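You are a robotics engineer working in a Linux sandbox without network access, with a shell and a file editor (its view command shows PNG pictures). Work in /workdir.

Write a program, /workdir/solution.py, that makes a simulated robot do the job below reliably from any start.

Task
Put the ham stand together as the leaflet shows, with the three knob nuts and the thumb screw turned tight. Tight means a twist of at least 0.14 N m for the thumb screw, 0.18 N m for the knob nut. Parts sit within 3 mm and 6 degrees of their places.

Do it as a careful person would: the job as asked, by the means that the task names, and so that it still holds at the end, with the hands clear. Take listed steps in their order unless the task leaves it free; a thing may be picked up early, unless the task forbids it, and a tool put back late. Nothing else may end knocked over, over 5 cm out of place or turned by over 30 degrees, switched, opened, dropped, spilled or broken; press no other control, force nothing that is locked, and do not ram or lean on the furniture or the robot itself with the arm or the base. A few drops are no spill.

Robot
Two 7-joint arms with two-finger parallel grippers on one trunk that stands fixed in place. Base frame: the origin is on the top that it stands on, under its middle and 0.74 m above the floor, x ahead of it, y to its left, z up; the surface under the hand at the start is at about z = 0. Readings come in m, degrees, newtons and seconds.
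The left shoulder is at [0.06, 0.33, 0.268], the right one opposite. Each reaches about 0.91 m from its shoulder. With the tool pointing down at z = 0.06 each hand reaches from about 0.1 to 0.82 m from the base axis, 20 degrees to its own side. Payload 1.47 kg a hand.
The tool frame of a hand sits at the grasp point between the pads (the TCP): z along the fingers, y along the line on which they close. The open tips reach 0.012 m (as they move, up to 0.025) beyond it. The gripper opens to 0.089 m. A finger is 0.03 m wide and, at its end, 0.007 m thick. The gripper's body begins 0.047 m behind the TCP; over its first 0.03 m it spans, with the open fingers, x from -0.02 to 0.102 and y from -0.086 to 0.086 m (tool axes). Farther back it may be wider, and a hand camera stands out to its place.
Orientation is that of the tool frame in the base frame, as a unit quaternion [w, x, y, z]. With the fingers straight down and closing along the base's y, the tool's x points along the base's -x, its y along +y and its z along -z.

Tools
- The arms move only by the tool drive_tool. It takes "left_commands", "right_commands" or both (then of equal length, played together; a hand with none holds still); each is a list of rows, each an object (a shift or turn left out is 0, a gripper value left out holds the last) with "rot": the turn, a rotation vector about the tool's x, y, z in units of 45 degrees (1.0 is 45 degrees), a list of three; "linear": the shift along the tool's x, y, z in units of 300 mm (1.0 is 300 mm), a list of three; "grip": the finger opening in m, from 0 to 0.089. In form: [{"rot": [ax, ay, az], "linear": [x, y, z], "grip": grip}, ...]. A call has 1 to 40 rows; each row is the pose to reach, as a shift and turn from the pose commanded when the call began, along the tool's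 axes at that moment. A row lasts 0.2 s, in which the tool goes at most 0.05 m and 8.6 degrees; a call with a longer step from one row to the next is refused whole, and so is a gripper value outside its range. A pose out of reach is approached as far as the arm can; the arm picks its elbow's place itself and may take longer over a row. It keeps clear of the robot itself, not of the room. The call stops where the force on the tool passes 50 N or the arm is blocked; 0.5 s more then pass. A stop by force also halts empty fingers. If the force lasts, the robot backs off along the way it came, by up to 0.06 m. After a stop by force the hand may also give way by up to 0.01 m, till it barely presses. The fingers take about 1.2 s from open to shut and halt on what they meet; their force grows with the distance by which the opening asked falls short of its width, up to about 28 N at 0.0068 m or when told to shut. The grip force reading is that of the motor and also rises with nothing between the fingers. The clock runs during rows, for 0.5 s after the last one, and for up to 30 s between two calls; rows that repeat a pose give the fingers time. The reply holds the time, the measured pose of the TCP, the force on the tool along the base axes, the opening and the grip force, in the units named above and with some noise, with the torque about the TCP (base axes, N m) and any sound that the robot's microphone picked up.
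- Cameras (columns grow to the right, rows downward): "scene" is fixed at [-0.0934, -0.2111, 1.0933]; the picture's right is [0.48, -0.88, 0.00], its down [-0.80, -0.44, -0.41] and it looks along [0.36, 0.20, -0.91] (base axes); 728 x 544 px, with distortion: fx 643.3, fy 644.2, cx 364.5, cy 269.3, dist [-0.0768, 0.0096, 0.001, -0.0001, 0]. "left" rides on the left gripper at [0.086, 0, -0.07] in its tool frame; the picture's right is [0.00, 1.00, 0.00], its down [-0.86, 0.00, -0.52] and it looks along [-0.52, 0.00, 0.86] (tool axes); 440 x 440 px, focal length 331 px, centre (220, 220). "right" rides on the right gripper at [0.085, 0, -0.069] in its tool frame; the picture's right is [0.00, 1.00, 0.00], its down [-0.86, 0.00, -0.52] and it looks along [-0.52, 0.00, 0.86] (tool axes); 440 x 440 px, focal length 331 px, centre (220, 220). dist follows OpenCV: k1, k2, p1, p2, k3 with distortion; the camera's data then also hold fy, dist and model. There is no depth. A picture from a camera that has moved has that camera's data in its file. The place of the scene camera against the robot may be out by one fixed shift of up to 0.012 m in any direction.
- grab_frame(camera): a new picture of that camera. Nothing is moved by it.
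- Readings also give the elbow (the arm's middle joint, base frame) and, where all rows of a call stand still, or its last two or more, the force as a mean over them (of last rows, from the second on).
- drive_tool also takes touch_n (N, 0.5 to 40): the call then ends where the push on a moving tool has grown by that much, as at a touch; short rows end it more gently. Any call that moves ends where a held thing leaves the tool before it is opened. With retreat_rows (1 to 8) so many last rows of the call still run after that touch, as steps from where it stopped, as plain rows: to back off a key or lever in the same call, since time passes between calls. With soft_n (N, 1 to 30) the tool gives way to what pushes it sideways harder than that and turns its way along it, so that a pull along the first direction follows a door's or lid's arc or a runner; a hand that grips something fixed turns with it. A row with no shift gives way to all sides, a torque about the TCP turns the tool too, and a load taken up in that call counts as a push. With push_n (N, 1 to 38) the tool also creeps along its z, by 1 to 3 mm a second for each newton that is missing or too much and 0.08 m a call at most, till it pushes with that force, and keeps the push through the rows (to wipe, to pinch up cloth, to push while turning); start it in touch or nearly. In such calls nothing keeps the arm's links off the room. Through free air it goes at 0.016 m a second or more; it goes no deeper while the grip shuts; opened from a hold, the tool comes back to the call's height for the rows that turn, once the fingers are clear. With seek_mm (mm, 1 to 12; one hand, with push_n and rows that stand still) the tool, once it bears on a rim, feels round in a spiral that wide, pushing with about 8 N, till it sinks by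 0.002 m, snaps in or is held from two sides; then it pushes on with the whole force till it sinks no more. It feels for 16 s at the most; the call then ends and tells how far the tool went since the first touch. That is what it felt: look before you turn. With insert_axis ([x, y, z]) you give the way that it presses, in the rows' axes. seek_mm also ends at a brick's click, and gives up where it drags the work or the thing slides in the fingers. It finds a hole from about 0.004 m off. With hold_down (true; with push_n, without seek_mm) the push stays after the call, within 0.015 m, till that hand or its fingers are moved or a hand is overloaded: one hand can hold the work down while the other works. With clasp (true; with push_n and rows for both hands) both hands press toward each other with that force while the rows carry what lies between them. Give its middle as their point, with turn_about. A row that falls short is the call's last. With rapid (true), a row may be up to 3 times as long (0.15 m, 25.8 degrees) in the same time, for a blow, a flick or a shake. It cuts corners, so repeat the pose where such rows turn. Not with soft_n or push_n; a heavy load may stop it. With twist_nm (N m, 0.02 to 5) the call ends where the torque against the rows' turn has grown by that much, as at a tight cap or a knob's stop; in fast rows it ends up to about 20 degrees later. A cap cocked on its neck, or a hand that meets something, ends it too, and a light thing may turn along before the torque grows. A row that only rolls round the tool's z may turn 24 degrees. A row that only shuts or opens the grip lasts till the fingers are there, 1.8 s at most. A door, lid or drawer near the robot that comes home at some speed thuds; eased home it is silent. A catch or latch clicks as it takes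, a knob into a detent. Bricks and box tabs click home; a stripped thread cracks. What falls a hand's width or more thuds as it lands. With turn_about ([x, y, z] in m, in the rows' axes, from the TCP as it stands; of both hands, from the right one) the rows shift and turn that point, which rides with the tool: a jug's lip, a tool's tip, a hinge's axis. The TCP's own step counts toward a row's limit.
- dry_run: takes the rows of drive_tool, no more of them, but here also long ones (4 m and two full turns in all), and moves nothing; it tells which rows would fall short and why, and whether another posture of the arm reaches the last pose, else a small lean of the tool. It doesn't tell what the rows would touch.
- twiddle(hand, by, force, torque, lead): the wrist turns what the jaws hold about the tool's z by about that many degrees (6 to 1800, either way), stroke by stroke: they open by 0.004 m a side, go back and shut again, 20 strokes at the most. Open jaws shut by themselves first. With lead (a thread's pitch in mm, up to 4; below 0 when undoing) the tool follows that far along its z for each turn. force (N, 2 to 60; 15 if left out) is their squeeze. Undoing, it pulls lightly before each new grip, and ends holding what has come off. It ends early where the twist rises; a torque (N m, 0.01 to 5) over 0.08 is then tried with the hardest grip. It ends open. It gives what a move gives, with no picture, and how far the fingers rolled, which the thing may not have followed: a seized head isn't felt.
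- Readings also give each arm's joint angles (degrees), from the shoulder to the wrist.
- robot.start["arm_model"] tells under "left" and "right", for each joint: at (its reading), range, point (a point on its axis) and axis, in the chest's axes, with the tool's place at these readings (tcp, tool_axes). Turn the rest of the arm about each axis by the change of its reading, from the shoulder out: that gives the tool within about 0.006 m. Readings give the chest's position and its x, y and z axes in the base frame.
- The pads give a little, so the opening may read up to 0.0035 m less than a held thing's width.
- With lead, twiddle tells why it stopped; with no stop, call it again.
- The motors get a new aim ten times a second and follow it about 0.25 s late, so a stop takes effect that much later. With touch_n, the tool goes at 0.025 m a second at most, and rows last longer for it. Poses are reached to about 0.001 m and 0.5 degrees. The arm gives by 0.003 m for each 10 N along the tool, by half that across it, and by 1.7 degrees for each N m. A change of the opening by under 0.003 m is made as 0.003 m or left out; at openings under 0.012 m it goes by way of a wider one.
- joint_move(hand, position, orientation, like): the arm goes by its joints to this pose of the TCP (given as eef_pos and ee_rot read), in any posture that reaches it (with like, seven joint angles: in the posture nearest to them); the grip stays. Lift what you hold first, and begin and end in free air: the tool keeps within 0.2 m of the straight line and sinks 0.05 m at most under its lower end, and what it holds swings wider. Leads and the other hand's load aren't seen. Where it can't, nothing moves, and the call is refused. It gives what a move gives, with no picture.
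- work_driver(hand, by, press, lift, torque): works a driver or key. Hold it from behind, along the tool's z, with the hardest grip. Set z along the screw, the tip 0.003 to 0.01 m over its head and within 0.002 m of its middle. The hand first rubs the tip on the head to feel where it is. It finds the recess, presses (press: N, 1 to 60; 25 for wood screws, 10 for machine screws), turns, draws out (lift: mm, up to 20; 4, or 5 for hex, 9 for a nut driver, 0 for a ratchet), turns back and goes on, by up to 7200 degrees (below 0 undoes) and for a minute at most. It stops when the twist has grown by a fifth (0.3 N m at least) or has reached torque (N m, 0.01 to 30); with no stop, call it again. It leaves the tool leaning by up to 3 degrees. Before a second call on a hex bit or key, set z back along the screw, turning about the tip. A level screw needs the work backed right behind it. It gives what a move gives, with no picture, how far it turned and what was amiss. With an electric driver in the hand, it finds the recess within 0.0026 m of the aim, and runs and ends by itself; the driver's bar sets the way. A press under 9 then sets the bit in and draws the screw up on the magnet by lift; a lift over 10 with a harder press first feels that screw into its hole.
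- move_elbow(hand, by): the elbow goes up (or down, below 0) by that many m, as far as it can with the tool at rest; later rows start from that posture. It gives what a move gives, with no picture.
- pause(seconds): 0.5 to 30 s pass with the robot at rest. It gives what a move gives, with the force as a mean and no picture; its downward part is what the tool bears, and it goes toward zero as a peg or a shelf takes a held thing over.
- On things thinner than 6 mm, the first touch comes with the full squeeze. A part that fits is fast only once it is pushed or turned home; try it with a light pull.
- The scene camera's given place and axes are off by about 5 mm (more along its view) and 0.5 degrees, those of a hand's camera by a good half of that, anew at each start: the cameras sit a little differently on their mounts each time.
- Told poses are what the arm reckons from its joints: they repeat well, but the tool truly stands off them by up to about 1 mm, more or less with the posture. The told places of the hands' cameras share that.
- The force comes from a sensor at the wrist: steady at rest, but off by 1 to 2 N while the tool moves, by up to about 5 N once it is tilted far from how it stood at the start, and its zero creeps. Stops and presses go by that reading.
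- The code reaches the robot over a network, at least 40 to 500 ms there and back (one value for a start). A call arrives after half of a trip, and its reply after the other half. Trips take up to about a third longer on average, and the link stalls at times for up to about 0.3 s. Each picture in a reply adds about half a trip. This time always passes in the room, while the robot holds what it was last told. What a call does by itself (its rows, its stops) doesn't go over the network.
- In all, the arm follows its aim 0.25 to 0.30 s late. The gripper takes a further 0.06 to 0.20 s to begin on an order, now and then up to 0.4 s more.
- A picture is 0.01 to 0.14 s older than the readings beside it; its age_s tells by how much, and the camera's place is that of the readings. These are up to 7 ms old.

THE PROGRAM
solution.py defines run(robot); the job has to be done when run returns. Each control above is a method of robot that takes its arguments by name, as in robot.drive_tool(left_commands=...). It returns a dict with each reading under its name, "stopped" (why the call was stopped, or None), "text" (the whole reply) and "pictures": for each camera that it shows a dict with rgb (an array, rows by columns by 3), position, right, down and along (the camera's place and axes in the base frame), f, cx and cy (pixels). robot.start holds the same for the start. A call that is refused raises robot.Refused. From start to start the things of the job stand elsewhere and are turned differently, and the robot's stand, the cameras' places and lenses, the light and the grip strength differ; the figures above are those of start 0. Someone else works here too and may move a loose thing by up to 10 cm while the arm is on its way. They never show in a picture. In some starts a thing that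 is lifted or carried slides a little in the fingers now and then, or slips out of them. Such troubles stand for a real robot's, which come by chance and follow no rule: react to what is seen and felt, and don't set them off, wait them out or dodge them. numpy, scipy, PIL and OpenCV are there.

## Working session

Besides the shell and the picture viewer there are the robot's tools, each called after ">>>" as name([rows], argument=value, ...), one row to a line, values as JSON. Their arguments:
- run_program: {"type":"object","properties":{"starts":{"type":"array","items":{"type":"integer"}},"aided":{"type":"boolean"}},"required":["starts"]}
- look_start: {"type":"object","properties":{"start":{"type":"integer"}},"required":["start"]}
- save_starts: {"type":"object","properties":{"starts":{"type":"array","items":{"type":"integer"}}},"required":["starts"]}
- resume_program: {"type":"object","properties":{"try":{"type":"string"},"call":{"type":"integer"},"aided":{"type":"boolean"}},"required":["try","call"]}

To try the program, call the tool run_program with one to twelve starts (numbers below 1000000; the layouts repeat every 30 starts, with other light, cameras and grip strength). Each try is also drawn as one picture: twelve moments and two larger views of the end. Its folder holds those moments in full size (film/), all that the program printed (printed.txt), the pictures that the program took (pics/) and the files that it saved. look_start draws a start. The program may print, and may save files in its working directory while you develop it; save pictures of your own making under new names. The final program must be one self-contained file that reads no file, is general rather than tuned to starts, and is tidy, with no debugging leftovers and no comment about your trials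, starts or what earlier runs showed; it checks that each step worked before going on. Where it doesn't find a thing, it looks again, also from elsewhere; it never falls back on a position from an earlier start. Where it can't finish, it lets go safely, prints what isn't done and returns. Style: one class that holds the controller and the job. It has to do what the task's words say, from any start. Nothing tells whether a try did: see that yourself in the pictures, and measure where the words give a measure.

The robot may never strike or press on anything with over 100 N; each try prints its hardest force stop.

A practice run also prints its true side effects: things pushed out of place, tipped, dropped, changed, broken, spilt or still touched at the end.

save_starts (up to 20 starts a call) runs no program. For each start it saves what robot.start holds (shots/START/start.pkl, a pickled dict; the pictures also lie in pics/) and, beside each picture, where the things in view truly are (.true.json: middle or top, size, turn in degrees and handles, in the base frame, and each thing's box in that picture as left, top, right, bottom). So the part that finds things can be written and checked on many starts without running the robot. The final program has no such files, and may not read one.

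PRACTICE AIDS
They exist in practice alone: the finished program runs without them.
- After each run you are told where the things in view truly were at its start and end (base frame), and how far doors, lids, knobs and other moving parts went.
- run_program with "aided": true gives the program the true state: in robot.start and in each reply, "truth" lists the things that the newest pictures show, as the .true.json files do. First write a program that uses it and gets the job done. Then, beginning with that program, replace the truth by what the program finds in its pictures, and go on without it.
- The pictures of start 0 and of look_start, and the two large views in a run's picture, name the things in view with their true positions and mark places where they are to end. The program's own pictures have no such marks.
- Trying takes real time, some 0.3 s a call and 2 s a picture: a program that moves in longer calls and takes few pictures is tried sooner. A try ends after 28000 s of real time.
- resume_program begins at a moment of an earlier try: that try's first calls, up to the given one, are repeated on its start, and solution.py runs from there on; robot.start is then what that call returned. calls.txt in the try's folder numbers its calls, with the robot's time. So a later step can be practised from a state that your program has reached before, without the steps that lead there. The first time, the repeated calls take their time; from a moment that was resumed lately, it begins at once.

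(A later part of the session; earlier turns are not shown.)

>>> run_program(starts=[397,399,400,404,407,409,418,416,390,391,402,406])

```text
start 397: the program ran to its end; ended at 1224 s after 524 calls; force stops 0; side effects: none; picture: runs/033_start397/film.png
truly, at the start (base frame, m): ham stand board middle [0.284, 0.162, 0.029], turned -90.0 degrees; column middle [0.1, 0.48, 0.043], turned 25.0 degrees; square arm middle [0.255, 0.525, 0.067], turned -90.0 degrees; hoop middle [0.34, 0.525, 0.063], turned -90.0 degrees; cradle block middle [0.465, 0.037, 0.01], turned -106.0 degrees; swivel cradle middle [0.419, -0.309, 0.031], turned 103.0 degrees; drip dish middle [0.118, -0.047, 0.012], turned -26.0 degrees; knob nut middle [0.469, 0.261, 0.01], turned -179.0 degrees; knob nut middle [0.439, 0.324, 0.01], turned -90.0 degrees; thumb screw middle [0.194, -0.197, 0.019], turned -91.0 degrees; leaflet middle [0.654, 0.1, 0.133], turned -89.0 degrees
truly, at the end (base frame, m): ham stand board middle [0.28, 0.163, 0.029], turned -90.0 degrees; column middle [0.28, 0.297, 0.068], turned -90.0 degrees; square arm middle [0.28, 0.297, 0.093], turned 179.0 degrees; hoop middle [0.28, 0.297, 0.187], turned -91.0 degrees; cradle block middle [0.281, 0.073, 0.036], turned -90.0 degrees; swivel cradle middle [0.282, 0.028, 0.059], turned 90.0 degrees; drip dish middle [0.279, 0.207, 0.032], turned -89.0 degrees; knob nut middle [0.28, 0.123, 0.055], turned 12.0 degrees; knob nut middle [0.339, 0.298, 0.04], turned 179.0 degrees; knob nut middle [0.219, 0.297, 0.04], turned -161.0 degrees; thumb screw middle [0.28, 0.297, 0.247], turned -44.0 degrees
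first knob nut: tightened with 0.28 N m
second knob nut: tightened with 0.23 N m
third knob nut: tightened with 0.26 N m
thumb screw: tightened with 0.30 N m
The ham stand is put together.

start 399: the program ran to its end; ended at 1126 s after 463 calls; force stops 0; side effects: none; picture: runs/033_start399/film.png
truly, at the start (base frame, m): ham stand board middle [0.278, 0.17, 0.029], turned -90.0 degrees; column middle [0.472, 0.442, 0.043], turned 129.0 degrees; square arm middle [0.255, 0.525, 0.067], turned -90.0 degrees; hoop middle [0.34, 0.525, 0.063], turned -90.0 degrees; cradle block middle [0.208, -0.159, 0.01], turned 179.0 degrees; swivel cradle middle [0.44, -0.248, 0.031], turned 113.0 degrees; drip dish middle [0.458, -0.081, 0.012], turned 161.0 degrees; knob nut middle [0.451, 0.166, 0.01], turned -171.0 degrees; knob nut middle [0.444, 0.06, 0.01], turned 162.0 degrees; thumb screw middle [0.104, -0.038, 0.019], turned -78.0 degrees; leaflet middle [0.65, 0.103, 0.133], turned -87.0 degrees
truly, at the end (base frame, m): ham stand board middle [0.274, 0.169, 0.029], turned -91.0 degrees; column middle [0.277, 0.303, 0.068], turned 89.0 degrees; square arm middle [0.277, 0.302, 0.093], turned 180.0 degrees; hoop middle [0.277, 0.303, 0.187], turned -91.0 degrees; cradle block middle [0.273, 0.079, 0.036], turned -91.0 degrees; swivel cradle middle [0.272, 0.034, 0.059], turned 91.0 degrees; drip dish middle [0.274, 0.215, 0.032], turned -91.0 degrees; knob nut middle [0.336, 0.303, 0.04], turned 53.0 degrees; knob nut middle [0.274, 0.129, 0.055], turned -167.0 degrees; knob nut middle [0.216, 0.305, 0.04], turned 144.0 degrees; thumb screw middle [0.277, 0.303, 0.247], turned -59.0 degrees
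first knob nut: tightened with 0.23 N m
second knob nut: tightened with 0.23 N m
third knob nut: tightened with 0.30 N m
thumb screw: tightened with 0.26 N m
The ham stand is put together.

start 400: the program ran to its end; ended at 1130 s after 521 calls; force stops 0; side effects: none; picture: runs/033_start400/film.png
truly, at the start (base frame, m): ham stand board middle [0.29, 0.052, 0.029], turned -90.0 degrees; column middle [0.506, 0.308, 0.043], turned -121.0 degrees; square arm middle [0.255, 0.425, 0.067], turned -90.0 degrees; hoop middle [0.34, 0.425, 0.063], turned -90.0 degrees; cradle block middle [0.122, -0.17, 0.01], turned -91.0 degrees; swivel cradle middle [0.355, -0.335, 0.037], turned -90.0 degrees; drip dish middle [0.379, -0.214, 0.012], turned -2.0 degrees; knob nut middle [0.479, -0.043, 0.01], turned -61.0 degrees; knob nut middle [0.471, 0.148, 0.01], turned 75.0 degrees; knob nut middle [0.477, -0.265, 0.01], turned -66.0 degrees; thumb screw middle [0.213, -0.44, 0.019], turned -140.0 degrees; leaflet middle [0.66, -0.011, 0.133], turned -90.0 degrees
truly, at the end (base frame, m): ham stand board middle [0.288, 0.052, 0.029], turned -91.0 degrees; column middle [0.291, 0.187, 0.068], turned -91.0 degrees; square arm middle [0.29, 0.187, 0.093], turned 179.0 degrees; hoop middle [0.29, 0.187, 0.187], turned -92.0 degrees; cradle block middle [0.287, -0.039, 0.036], turned -91.0 degrees; swivel cradle middle [0.287, -0.084, 0.059], turned -90.0 degrees; drip dish middle [0.289, 0.097, 0.032], turned -91.0 degrees; knob nut middle [0.35, 0.186, 0.04], turned -66.0 degrees; knob nut middle [0.287, 0.012, 0.055], turned 28.0 degrees; knob nut middle [0.23, 0.188, 0.04], turned -22.0 degrees; thumb screw middle [0.29, 0.187, 0.247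], turned -122.0 degrees
first knob nut: the nut is not where it was
first knob nut: tightened with 0.31 N m
second knob nut: tightened with 0.33 N m
third knob nut: tightened with 0.33 N m
thumb screw: tightened with 0.37 N m
The ham stand is put together.

start 404: the program ran to its end; ended at 1011 s after 438 calls; force stops 0; side effects: none; picture: runs/033_start404/film.png
truly, at the start (base frame, m): ham stand board middle [0.26, -0.088, 0.029], turned 0.0 degrees; column middle [0.271, 0.44, 0.043], turned 110.0 degrees; square arm middle [0.255, 0.325, 0.067], turned -90.0 degrees; hoop middle [0.34, 0.325, 0.063], turned -90.0 degrees; cradle block middle [0.303, -0.275, 0.01], turned 11.0 degrees; swivel cradle middle [0.44, -0.43, 0.031], turned 168.0 degrees; drip dish middle [0.427, -0.285, 0.012], turned 1.0 degrees; knob nut middle [0.441, 0.209, 0.01], turned -48.0 degrees; knob nut middle [0.212, 0.138, 0.01], turned -87.0 degrees; knob nut middle [0.382, 0.101, 0.01], turned 13.0 degrees; thumb screw middle [0.263, -0.38, 0.019], turned -19.0 degrees; leaflet middle [0.619, -0.083, 0.133], turned -85.0 degrees
truly, at the end (base frame, m): ham stand board middle [0.285, -0.088, 0.029], turned -1.0 degrees; column middle [0.151, -0.087, 0.068], turned -1.0 degrees; square arm middle [0.151, -0.086, 0.093], turned -91.0 degrees; hoop middle [0.151, -0.087, 0.187], turned 178.0 degrees; cradle block middle [0.376, -0.09, 0.036], turned -1.0 degrees; swivel cradle middle [0.42, -0.09, 0.059], turned 179.0 degrees; drip dish middle [0.241, -0.086, 0.032], turned -1.0 degrees; knob nut middle [0.149, -0.146, 0.04], turned 174.0 degrees; knob nut middle [0.325, -0.089, 0.055], turned -151.0 degrees; knob nut middle [0.151, -0.026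, 0.04], turned -52.0 degrees; thumb screw middle [0.151, -0.087, 0.247], turned 0.0 degrees
first knob nut: tightened with 0.25 N m
second knob nut: tightened with 0.29 N m
third knob nut: tightened with 0.30 N m
thumb screw: tightened with 0.42 N m
The ham stand is put together.

start 407: the program ran to its end; ended at 1066 s after 433 calls; force stops 0; side effects: none; picture: runs/033_start407/film.png
truly, at the start (base frame, m): ham stand board middle [0.295, -0.05, 0.029], turned -90.0 degrees; column middle [0.393, 0.226, 0.043], turned 133.0 degrees; square arm middle [0.255, 0.325, 0.067], turned -90.0 degrees; hoop middle [0.34, 0.325, 0.063], turned -90.0 degrees; cradle block middle [0.244, -0.333, 0.01], turned -141.0 degrees; swivel cradle middle [0.363, -0.493, 0.031], turned -168.0 degrees; drip dish middle [0.44, -0.268, 0.012], turned -174.0 degrees; knob nut middle [0.138, 0.175, 0.01], turned -52.0 degrees; knob nut middle [0.145, -0.072, 0.01], turned -8.0 degrees; knob nut middle [0.614, -0.271, 0.01], turned 89.0 degrees; thumb screw middle [0.287, -0.571, 0.019], turned -7.0 degrees; leaflet middle [0.589, 0.057, 0.133], turned -92.0 degrees
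truly, at the end (base frame, m): ham stand board middle [0.292, -0.051, 0.029], turned -90.0 degrees; column middle [0.293, 0.084, 0.068], turned 90.0 degrees; square arm middle [0.293, 0.084, 0.093], turned -90.0 degrees; hoop middle [0.293, 0.085, 0.187], turned -91.0 degrees; cradle block middle [0.291, -0.141, 0.036], turned -90.0 degrees; swivel cradle middle [0.292, -0.186, 0.059], turned -91.0 degrees; drip dish middle [0.291, -0.005, 0.032], turned -90.0 degrees; knob nut middle [0.352, 0.084, 0.04], turned -102.0 degrees; knob nut middle [0.292, -0.091, 0.055], turned 1.0 degrees; knob nut middle [0.232, 0.084, 0.04], turned 143.0 degrees; thumb screw middle [0.293, 0.085, 0.247], turned 57.0 degrees
first knob nut: tightened with 0.38 N m
second knob nut: tightened with 0.36 N m
cradle block: the left hand fell short of a pose: out of reach
third knob nut: tightened with 0.30 N m
thumb screw: tightened with 0.25 N m
The ham stand is put together.

start 409: the program ran to its end; ended at 1187 s after 457 calls; force stops 0; side effects: none; picture: runs/033_start409/film.png
truly, at the start (base frame, m): ham stand board middle [0.333, -0.042, 0.029], turned -90.0 degrees; column middle [0.331, 0.202, 0.043], turned 99.0 degrees; square arm middle [0.255, 0.325, 0.067], turned -90.0 degrees; hoop middle [0.34, 0.325, 0.063], turned -90.0 degrees; cradle block middle [0.154, -0.512, 0.01], turned -165.0 degrees; swivel cradle middle [0.334, -0.328, 0.031], turned 30.0 degrees; drip dish middle [0.464, -0.296, 0.012], turned 96.0 degrees; knob nut middle [0.479, 0.292, 0.01], turned -18.0 degrees; knob nut middle [0.213, -0.218, 0.01], turned -97.0 degrees; knob nut middle [0.465, 0.149, 0.01], turned -176.0 degrees; thumb screw middle [0.123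, -0.21, 0.019], turned 71.0 degrees; leaflet middle [0.639, -0.021, 0.133], turned -90.0 degrees
truly, at the end (base frame, m): ham stand board middle [0.33, -0.04, 0.029], turned -90.0 degrees; column middle [0.33, 0.094, 0.068], turned 89.0 degrees; square arm middle [0.33, 0.094, 0.093], turned -90.0 degrees; hoop middle [0.33, 0.094, 0.187], turned -90.0 degrees; cradle block middle [0.33, -0.13, 0.036], turned -90.0 degrees; swivel cradle middle [0.329, -0.176, 0.059], turned 89.0 degrees; drip dish middle [0.329, 0.005, 0.032], turned 90.0 degrees; knob nut middle [0.389, 0.095, 0.04], turned -21.0 degrees; knob nut middle [0.33, -0.08, 0.055], turned -102.0 degrees; knob nut middle [0.269, 0.095, 0.04], turned -171.0 degrees; thumb screw middle [0.33, 0.094, 0.247], turned 92.0 degrees
first knob nut: tightened with 0.31 N m
second knob nut: tightened with 0.39 N m
third knob nut: tightened with 0.27 N m
thumb screw: tightened with 0.41 N m
The ham stand is put together.

start 418: the program ran to its end; ended at 971 s after 426 calls; force stops 0; side effects: none; picture: runs/033_start418/film.png
truly, at the start (base frame, m): ham stand board middle [0.416, 0.048, 0.029], turned 89.0 degrees; column middle [0.613, -0.209, 0.043], turned -146.0 degrees; square arm middle [0.445, -0.325, 0.067], turned 90.0 degrees; hoop middle [0.36, -0.325, 0.063], turned 90.0 degrees; cradle block middle [0.617, 0.281, 0.01], turned 47.0 degrees; swivel cradle middle [0.486, 0.54, 0.031], turned 64.0 degrees; drip dish middle [0.42, 0.322, 0.012], turned -128.0 degrees; knob nut middle [0.414, -0.209, 0.01], turned -126.0 degrees; knob nut middle [0.176, 0.301, 0.01], turned 40.0 degrees; knob nut middle [0.557, -0.051, 0.01], turned 81.0 degrees; thumb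 screw middle [0.225, 0.387, 0.019], turned 34.0 degrees; leaflet middle [0.184, -0.023, 0.133], turned 91.0 degrees
truly, at the end (base frame, m): ham stand board middle [0.414, 0.047, 0.029], turned 88.0 degrees; column middle [0.412, -0.087, 0.068], turned -92.0 degrees; square arm middle [0.412, -0.087, 0.093], turned 89.0 degrees; hoop middle [0.412, -0.087, 0.187], turned 88.0 degrees; cradle block middle [0.416, 0.136, 0.036], turned 89.0 degrees; swivel cradle middle [0.418, 0.182, 0.059], turned 89.0 degrees; drip dish middle [0.414, 0.002, 0.032], turned -91.0 degrees; knob nut middle [0.351, -0.086, 0.04], turned -134.0 degrees; knob nut middle [0.415, 0.087, 0.055], turned 19.0 degrees; knob nut middle [0.471, -0.089, 0.04], turned 129.0 degrees; thumb screw middle [0.412, -0.087, 0.247], turned -77.0 degrees
first knob nut: tightened with 0.37 N m
second knob nut: tightened with 0.35 N m
third knob nut: tightened with 0.32 N m
thumb screw: tightened with 0.30 N m
The ham stand is put together.

start 416: the program ran to its end; ended at 1027 s after 424 calls; force stops 0; side effects: none; picture: runs/033_start416/film.png
truly, at the start (base frame, m): ham stand board middle [0.245, 0.195, 0.029], turned 77.0 degrees; column middle [0.415, 0.645, 0.043], turned 109.0 degrees; hoop middle [0.34, 0.525, 0.063], turned -90.0 degrees; cradle block middle [0.206, -0.095, 0.01], turned -2.0 degrees; swivel cradle middle [0.336, -0.304, 0.031], turned 48.0 degrees; drip dish middle [0.489, -0.182, 0.012], turned 174.0 degrees; knob nut middle [0.459, 0.293, 0.01], turned -151.0 degrees; knob nut middle [0.448, 0.076, 0.01], turned -97.0 degrees; knob nut middle [0.346, -0.076, 0.01], turned 120.0 degrees; thumb screw middle [0.175, -0.265, 0.019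], turned 156.0 degrees; leaflet middle [0.652, 0.15, 0.133], turned -92.0 degrees
truly, at the end (base frame, m): ham stand board middle [0.245, 0.193, 0.029], turned 76.0 degrees; column middle [0.212, 0.061, 0.068], turned 76.0 degrees; square arm middle [0.212, 0.061, 0.093], turned 167.0 degrees; hoop middle [0.212, 0.062, 0.187], turned -105.0 degrees; cradle block middle [0.267, 0.28, 0.036], turned 75.0 degrees; swivel cradle middle [0.279, 0.323, 0.059], turned 75.0 degrees; drip dish middle [0.235, 0.149, 0.032], turned 76.0 degrees; knob nut middle [0.255, 0.231, 0.055], turned -155.0 degrees; knob nut middle [0.153, 0.077, 0.04], turned -158.0 degrees; knob nut middle [0.27, 0.047, 0.04], turned -137.0 degrees; thumb screw middle [0.212, 0.062, 0.247], turned 163.0 degrees
first knob nut: tightened with 0.28 N m
second knob nut: tightened with 0.20 N m
third knob nut: tightened with 0.38 N m
thumb screw: tightened with 0.32 N m
The ham stand is put together.

start 390: the program ran to its end; ended at 1230 s after 508 calls; force stops 0; side effects: none; picture: runs/033_start390/film.png
truly, at the start (base frame, m): ham stand board middle [0.295, 0.05, 0.029], turned -90.0 degrees; column middle [0.211, 0.318, 0.043], turned -100.0 degrees; square arm middle [0.255, 0.425, 0.067], turned -90.0 degrees; hoop middle [0.34, 0.425, 0.063], turned -90.0 degrees; cradle block middle [0.197, -0.224, 0.01], turned 17.0 degrees; swivel cradle middle [0.403, -0.446, 0.031], turned -106.0 degrees; drip dish middle [0.452, -0.201, 0.012], turned 7.0 degrees; knob nut middle [0.061, 0.087, 0.01], turned 35.0 degrees; knob nut middle [0.127, 0.075, 0.01], turned -21.0 degrees; knob nut middle [0.477, 0.035, 0.01], turned -87.0 degrees; thumb screw middle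 [0.446, -0.309, 0.019], turned -32.0 degrees; leaflet middle [0.632, -0.03, 0.133], turned -89.0 degrees
truly, at the end (base frame, m): ham stand board middle [0.292, 0.045, 0.029], turned -91.0 degrees; column middle [0.295, 0.179, 0.068], turned -91.0 degrees; square arm middle [0.295, 0.179, 0.093], turned -180.0 degrees; hoop middle [0.295, 0.179, 0.187], turned -92.0 degrees; cradle block middle [0.291, -0.045, 0.036], turned -91.0 degrees; swivel cradle middle [0.291, -0.089, 0.059], turned -91.0 degrees; drip dish middle [0.293, 0.09, 0.032], turned 90.0 degrees; knob nut middle [0.292, 0.005, 0.055], turned -17.0 degrees; knob nut middle [0.354, 0.179, 0.04], turned -89.0 degrees; knob nut middle [0.234, 0.18, 0.04], turned -55.0 degrees; thumb screw middle [0.295, 0.179, 0.247], turned -33.0 degrees
column: the column is not where it was
first knob nut: tightened with 0.22 N m
second knob nut: tightened with 0.35 N m
third knob nut: tightened with 0.36 N m
square arm: the arm slipped out of the fingers
thumb screw: tightened with 0.30 N m
The ham stand is put together.

start 391: the program ran to its end; ended at 1310 s after 492 calls; force stops 0; side effects: none; picture: runs/033_start391/film.png
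truly, at the start (base frame, m): ham stand board middle [0.244, -0.271, 0.029], turned -88.0 degrees; column middle [0.414, -0.018, 0.043], turned -2.0 degrees; square arm middle [0.205, 0.075, 0.067], turned -90.0 degrees; hoop middle [0.29, 0.075, 0.063], turned -90.0 degrees; cradle block middle [0.11, -0.58, 0.01], turned 23.0 degrees; swivel cradle middle [0.064, -0.767, 0.031], turned 163.0 degrees; drip dish middle [0.474, -0.638, 0.012], turned 98.0 degrees; knob nut middle [0.0, -0.092, 0.01], turned -44.0 degrees; knob nut middle [0.376, -0.168, 0.01], turned -147.0 degrees; knob nut middle [0.431, -0.379, 0.01], turned 152.0 degrees; thumb screw middle [0.355, -0.781, 0.019], turned -99.0 degrees; leaflet middle [0.605, -0.249, 0.133], turned -90.0 degrees
truly, at the end (base frame, m): ham stand board middle [0.242, -0.27, 0.029], turned -88.0 degrees; column middle [0.237, -0.136, 0.068], turned -88.0 degrees; square arm middle [0.237, -0.136, 0.093], turned -88.0 degrees; hoop middle [0.237, -0.137, 0.187], turned -89.0 degrees; cradle block middle [0.245, -0.36, 0.036], turned -88.0 degrees; swivel cradle middle [0.247, -0.406, 0.059], turned -88.0 degrees; drip dish middle [0.24, -0.225, 0.032], turned 92.0 degrees; knob nut middle [0.244, -0.31, 0.055], turned 40.0 degrees; knob nut middle [0.177, -0.138, 0.04], turned 137.0 degrees; knob nut middle [0.297, -0.133, 0.04], turned 157.0 degrees; thumb screw middle [0.237, -0.137, 0.247], turned 1.0 degrees
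column: the column is not where it was
column: the column slipped out of the fingers
column: the column slipped out of the fingers
column: the column slipped out of the fingers
first knob nut: tightened with 0.29 N m
second knob nut: tightened with 0.33 N m
third knob nut: tightened with 0.32 N m
thumb screw: tightened with 0.34 N m
The ham stand is put together.

start 402: the program ran to its end; ended at 1173 s after 464 calls; force stops 0; side effects: none; picture: runs/033_start402/film.png
truly, at the start (base frame, m): ham stand board middle [0.284, 0.15, 0.029], turned -90.0 degrees; column middle [0.302, 0.44, 0.043], turned -93.0 degrees; square arm middle [0.255, 0.525, 0.067], turned -90.0 degrees; hoop middle [0.34, 0.525, 0.063], turned -90.0 degrees; cradle block middle [0.177, -0.146, 0.01], turned -9.0 degrees; swivel cradle middle [0.448, -0.241, 0.031], turned 122.0 degrees; drip dish middle [0.418, 0.14, 0.012], turned 1.0 degrees; knob nut middle [0.458, 0.243, 0.01], turned -38.0 degrees; knob nut middle [0.358, -0.119, 0.01], turned -51.0 degrees; knob nut middle [0.489, 0.092, 0.01], turned 60.0 degrees; thumb screw middle [0.04, -0.205, 0.019], turned 18.0 degrees; leaflet middle [0.641, 0.267, 0.133], turned -95.0 degrees
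truly, at the end (base frame, m): ham stand board middle [0.282, 0.15, 0.029], turned -91.0 degrees; column middle [0.284, 0.285, 0.068], turned -91.0 degrees; square arm middle [0.285, 0.285, 0.093], turned -179.0 degrees; hoop middle [0.284, 0.285, 0.187], turned -91.0 degrees; cradle block middle [0.282, 0.06, 0.036], turned -91.0 degrees; swivel cradle middle [0.282, 0.015, 0.059], turned 90.0 degrees; drip dish middle [0.283, 0.195, 0.032], turned -91.0 degrees; knob nut middle [0.282, 0.11, 0.055], turned -100.0 degrees; knob nut middle [0.224, 0.285, 0.04], turned 30.0 degrees; knob nut middle [0.343, 0.284, 0.04], turned 58.0 degrees; thumb screw middle [0.284, 0.285, 0.247], turned -1.0 degrees
first knob nut: the nut slipped out of the fingers
first knob nut: tightened with 0.26 N m
second knob nut: the nut is not where it was
second knob nut: tightened with 0.34 N m
third knob nut: tightened with 0.29 N m
thumb screw: tightened with 0.30 N m
The ham stand is put together.

start 406: the program ran to its end; ended at 1213 s after 484 calls; force stops 0; side effects: none; picture: runs/033_start406/film.png
truly, at the start (base frame, m): ham stand board middle [0.325, -0.272, 0.029], turned -83.0 degrees; column middle [0.379, 0.015, 0.043], turned 134.0 degrees; square arm middle [0.255, 0.125, 0.067], turned -90.0 degrees; hoop middle [0.34, 0.125, 0.063], turned -90.0 degrees; cradle block middle [0.116, -0.587, 0.01], turned -105.0 degrees; swivel cradle middle [0.218, -0.769, 0.031], turned 141.0 degrees; drip dish middle [0.561, -0.421, 0.012], turned -66.0 degrees; knob nut middle [0.262, 0.052, 0.01], turned 56.0 degrees; knob nut middle [0.232, -0.01, 0.01], turned -49.0 degrees; knob nut middle [0.156, -0.134, 0.01], turned -15.0 degrees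; thumb screw middle [0.346, -0.741, 0.019], turned 126.0 degrees; leaflet middle [0.629, -0.138, 0.133], turned -93.0 degrees
truly, at the end (base frame, m): ham stand board middle [0.318, -0.267, 0.029], turned -85.0 degrees; column middle [0.306, -0.133, 0.068], turned 95.0 degrees; square arm middle [0.306, -0.133, 0.093], turned -84.0 degrees; hoop middle [0.306, -0.133, 0.187], turned 94.0 degrees; cradle block middle [0.327, -0.356, 0.036], turned -84.0 degrees; swivel cradle middle [0.332, -0.402, 0.059], turned 96.0 degrees; drip dish middle [0.313, -0.223, 0.032], turned -85.0 degrees; knob nut middle [0.321, -0.306, 0.055], turned 23.0 degrees; knob nut middle [0.365, -0.127, 0.04], turned -94.0 degrees; knob nut middle [0.246, -0.138, 0.04], turned 57.0 degrees; thumb screw middle [0.306, -0.133, 0.247], turned -131.0 degrees
first knob nut: tightened with 0.40 N m
second knob nut: tightened with 0.34 N m
third knob nut: tightened with 0.28 N m
swivel cradle: the cradle slipped out of the fingers
swivel cradle: the cradle slipped out of the fingers
hoop: the hoop slipped out of the fingers
thumb screw: tightened with 0.45 N m
The ham stand is put together.
```

```bash
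cd /workdir; cat > tmp/ends33.py <<'E'
import numpy as np, math
# board, column, arm, hoop, block, cradle, dish, nuts x3, screw : x, y, z (mm), turn
R={397:[(280,163,29,-90),(280,297,68,-90),(280,297,93,179),(280,297,187,-91),(281,73,36,-90),(282,28,59,90),(279,207,32,-89),(280,123,55),(339,298,40),(219,297,40),(280,297,247)],
399:[(274,169,29,-91),(277,303,68,89),(277,302,93,180),(277,303,187,-91),(273,79,36,-91),(272,34,59,91),(274,215,32,-91),(336,303,40),(274,129,55),(216,305,40),(277,303,247)],
400:[(288,52,29,-91),(291,187,68,-91),(290,187,93,179),(290,187,187,-92),(287,-39,36,-91),(287,-84,59,-90),(289,97,32,-91),(350,186,40),(287,12,55),(230,188,40),(290,187,247)],
404:[(285,-88,29,-1),(151,-87,68,-1),(151,-86,93,-91),(151,-87,187,178),(376,-90,36,-1),(420,-90,59,179),(241,-86,32,-1),(149,-146,40),(325,-89,55),(151,-26,40),(151,-87,247)],
407:[(292,-51,29,-90),(293,84,68,90),(293,84,93,-90),(293,85,187,-91),(291,-141,36,-90),(292,-186,59,-91),(291,-5,32,-90),(352,84,40),(292,-91,55),(232,84,40),(293,85,247)],
409:[(330,-40,29,-90),(330,94,68,89),(330,94,93,-90),(330,94,187,-90),(330,-130,36,-90),(329,-176,59,89),(329,5,32,90),(389,95,40),(330,-80,55),(269,95,40),(330,94,247)],
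418:[(414,47,29,88),(412,-87,68,-92),(412,-87,93,89),(412,-87,187,88),(416,136,36,89),(418,182,59,89),(414,2,32,-91),(351,-86,40),(415,87,55),(471,-89,40),(412,-87,247)],
416:[(245,193,29,76),(212,61,68,76),(212,61,93,167),(212,62,187,-105),(267,280,36,75),(279,323,59,75),(235,149,32,76),(255,231,55),(153,77,40),(270,47,40),(212,62,247)],
390:[(292,45,29,-91),(295,179,68,-91),(295,179,93,-180),(295,179,187,-92),(291,-45,36,-91),(291,-89,59,-91),(293,90,32,90),(292,5,55),(354,179,40),(234,180,40),(295,179,247)],
391:[(242,-270,29,-88),(237,-136,68,-88),(237,-136,93,-88),(237,-137,187,-89),(245,-360,36,-88),(247,-406,59,-88),(240,-225,32,92),(244,-310,55),(177,-138,40),(297,-133,40),(237,-137,247)],
402:[(282,150,29,-91),(284,285,68,-91),(285,285,93,-179),(284,285,187,-91),(282,60,36,-91),(282,15,59,90),(283,195,32,-91),(282,110,55),(224,285,40),(343,284,40),(284,285,247)],
406:[(318,-267,29,-85),(306,-133,68,95),(306,-133,93,-84),(306,-133,187,94),(327,-356,36,-84),(332,-402,59,96),(313,-223,32,-85),(321,-306,55),(365,-127,40),(246,-138,40),(306,-133,247)]}
S=[(-135,0,68,180),(-135,0,93,90),(-135,0,187,180),(90,0,36,360),(135,0,59,180),(-45,0,32,180)]
K=[(-135,-60,40),(-135,60,40),(40,0,55),(-135,0,247)]
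for n,r in R.items():
    b=r[0]; a=math.radians(b[3]); loc=lambda p:np.array([(p[0]-b[0])*math.cos(a)+(p[1]-b[1])*math.sin(a),-(p[0]-b[0])*math.sin(a)+(p[1]-b[1])*math.cos(a),p[2]])
    d=[np.linalg.norm(loc(p)-s[:3]) for p,s in zip(r[1:7],S)]+[min(np.linalg.norm(loc(p)-k) for p in r[7:]) for k in K]
    t=[abs((p[3]-b[3]+s[3]/2)%s[3]-s[3]/2) for p,s in zip(r[1:7],S)]
    print(n,'worst offset %.1f mm, worst turn %.0f deg'%(max(d),max(t)))
E
python3 tmp/ends33.py; cmp solution.py runs/033_start406/solution.py && echo same; grep -n "open(\|pickle\|truth\|TODO" solution.py
```

```text
397 worst offset 2.0 mm, worst turn 1 deg
399 worst offset 2.1 mm, worst turn 2 deg
400 worst offset 1.7 mm, worst turn 1 deg
404 worst offset 1.7 mm, worst turn 1 deg
407 worst offset 1.4 mm, worst turn 1 deg
409 worst offset 1.4 mm, worst turn 1 deg
418 worst offset 2.9 mm, worst turn 1 deg
416 worst offset 1.7 mm, worst turn 1 deg
390 worst offset 1.7 mm, worst turn 1 deg
391 worst offset 1.9 mm, worst turn 1 deg
402 worst offset 2.4 mm, worst turn 2 deg
406 worst offset 2.3 mm, worst turn 1 deg
same
```

View /workdir/runs/033_start391/film.png

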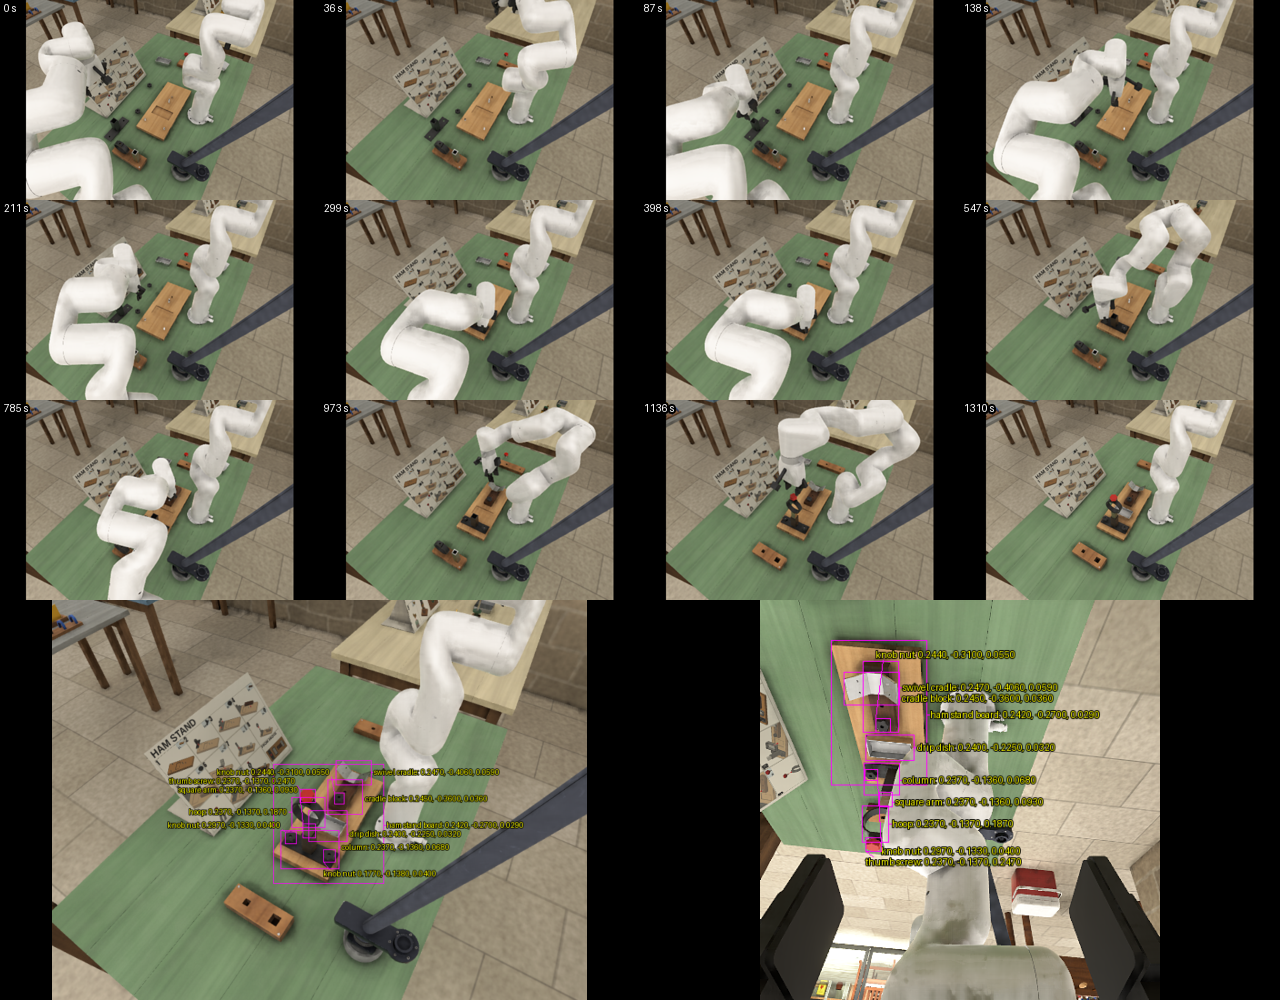

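View /workdir/runs/033_start406/film.png

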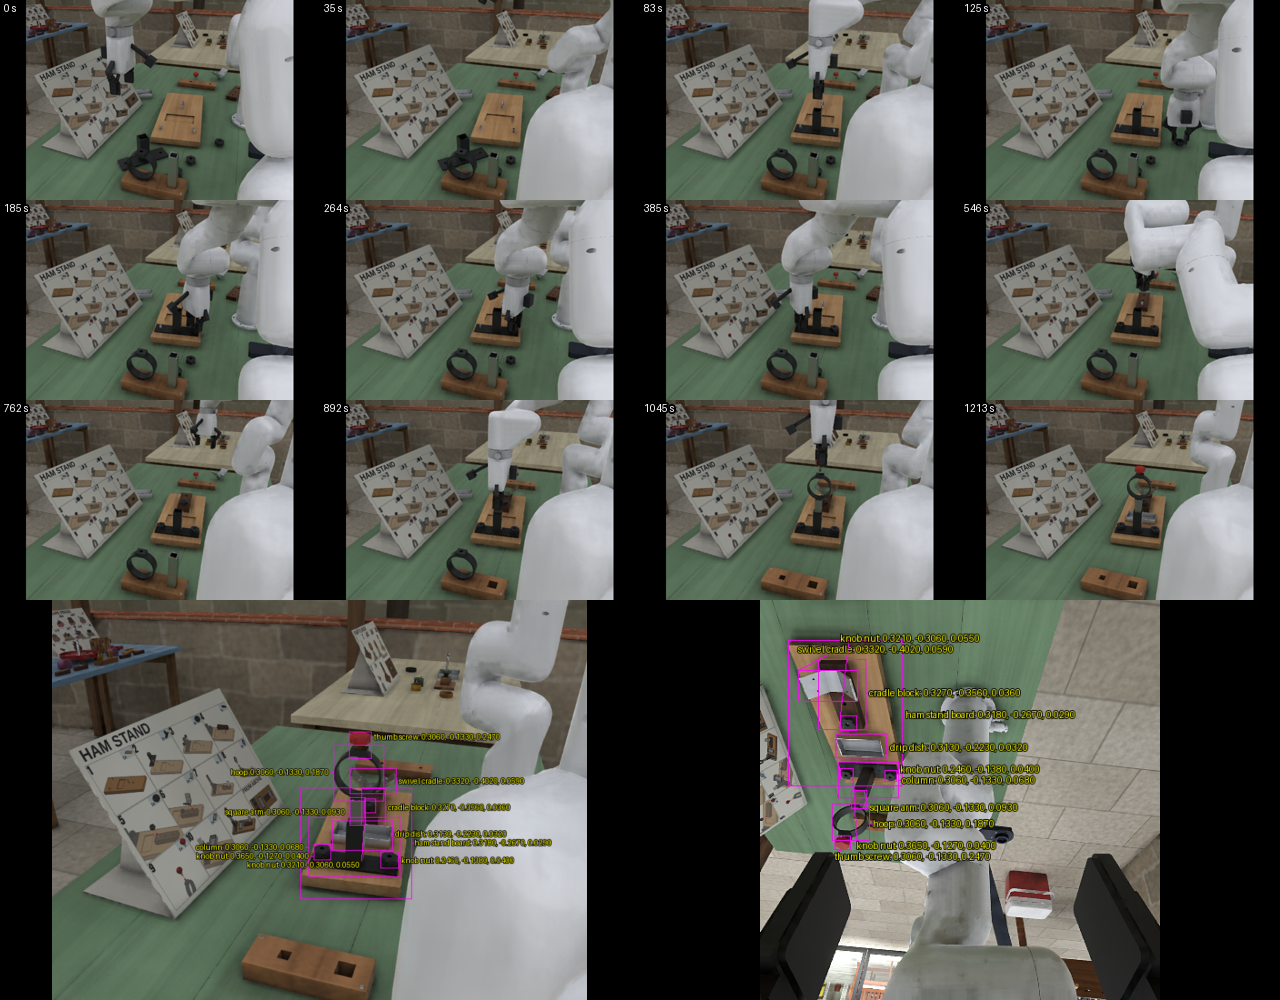

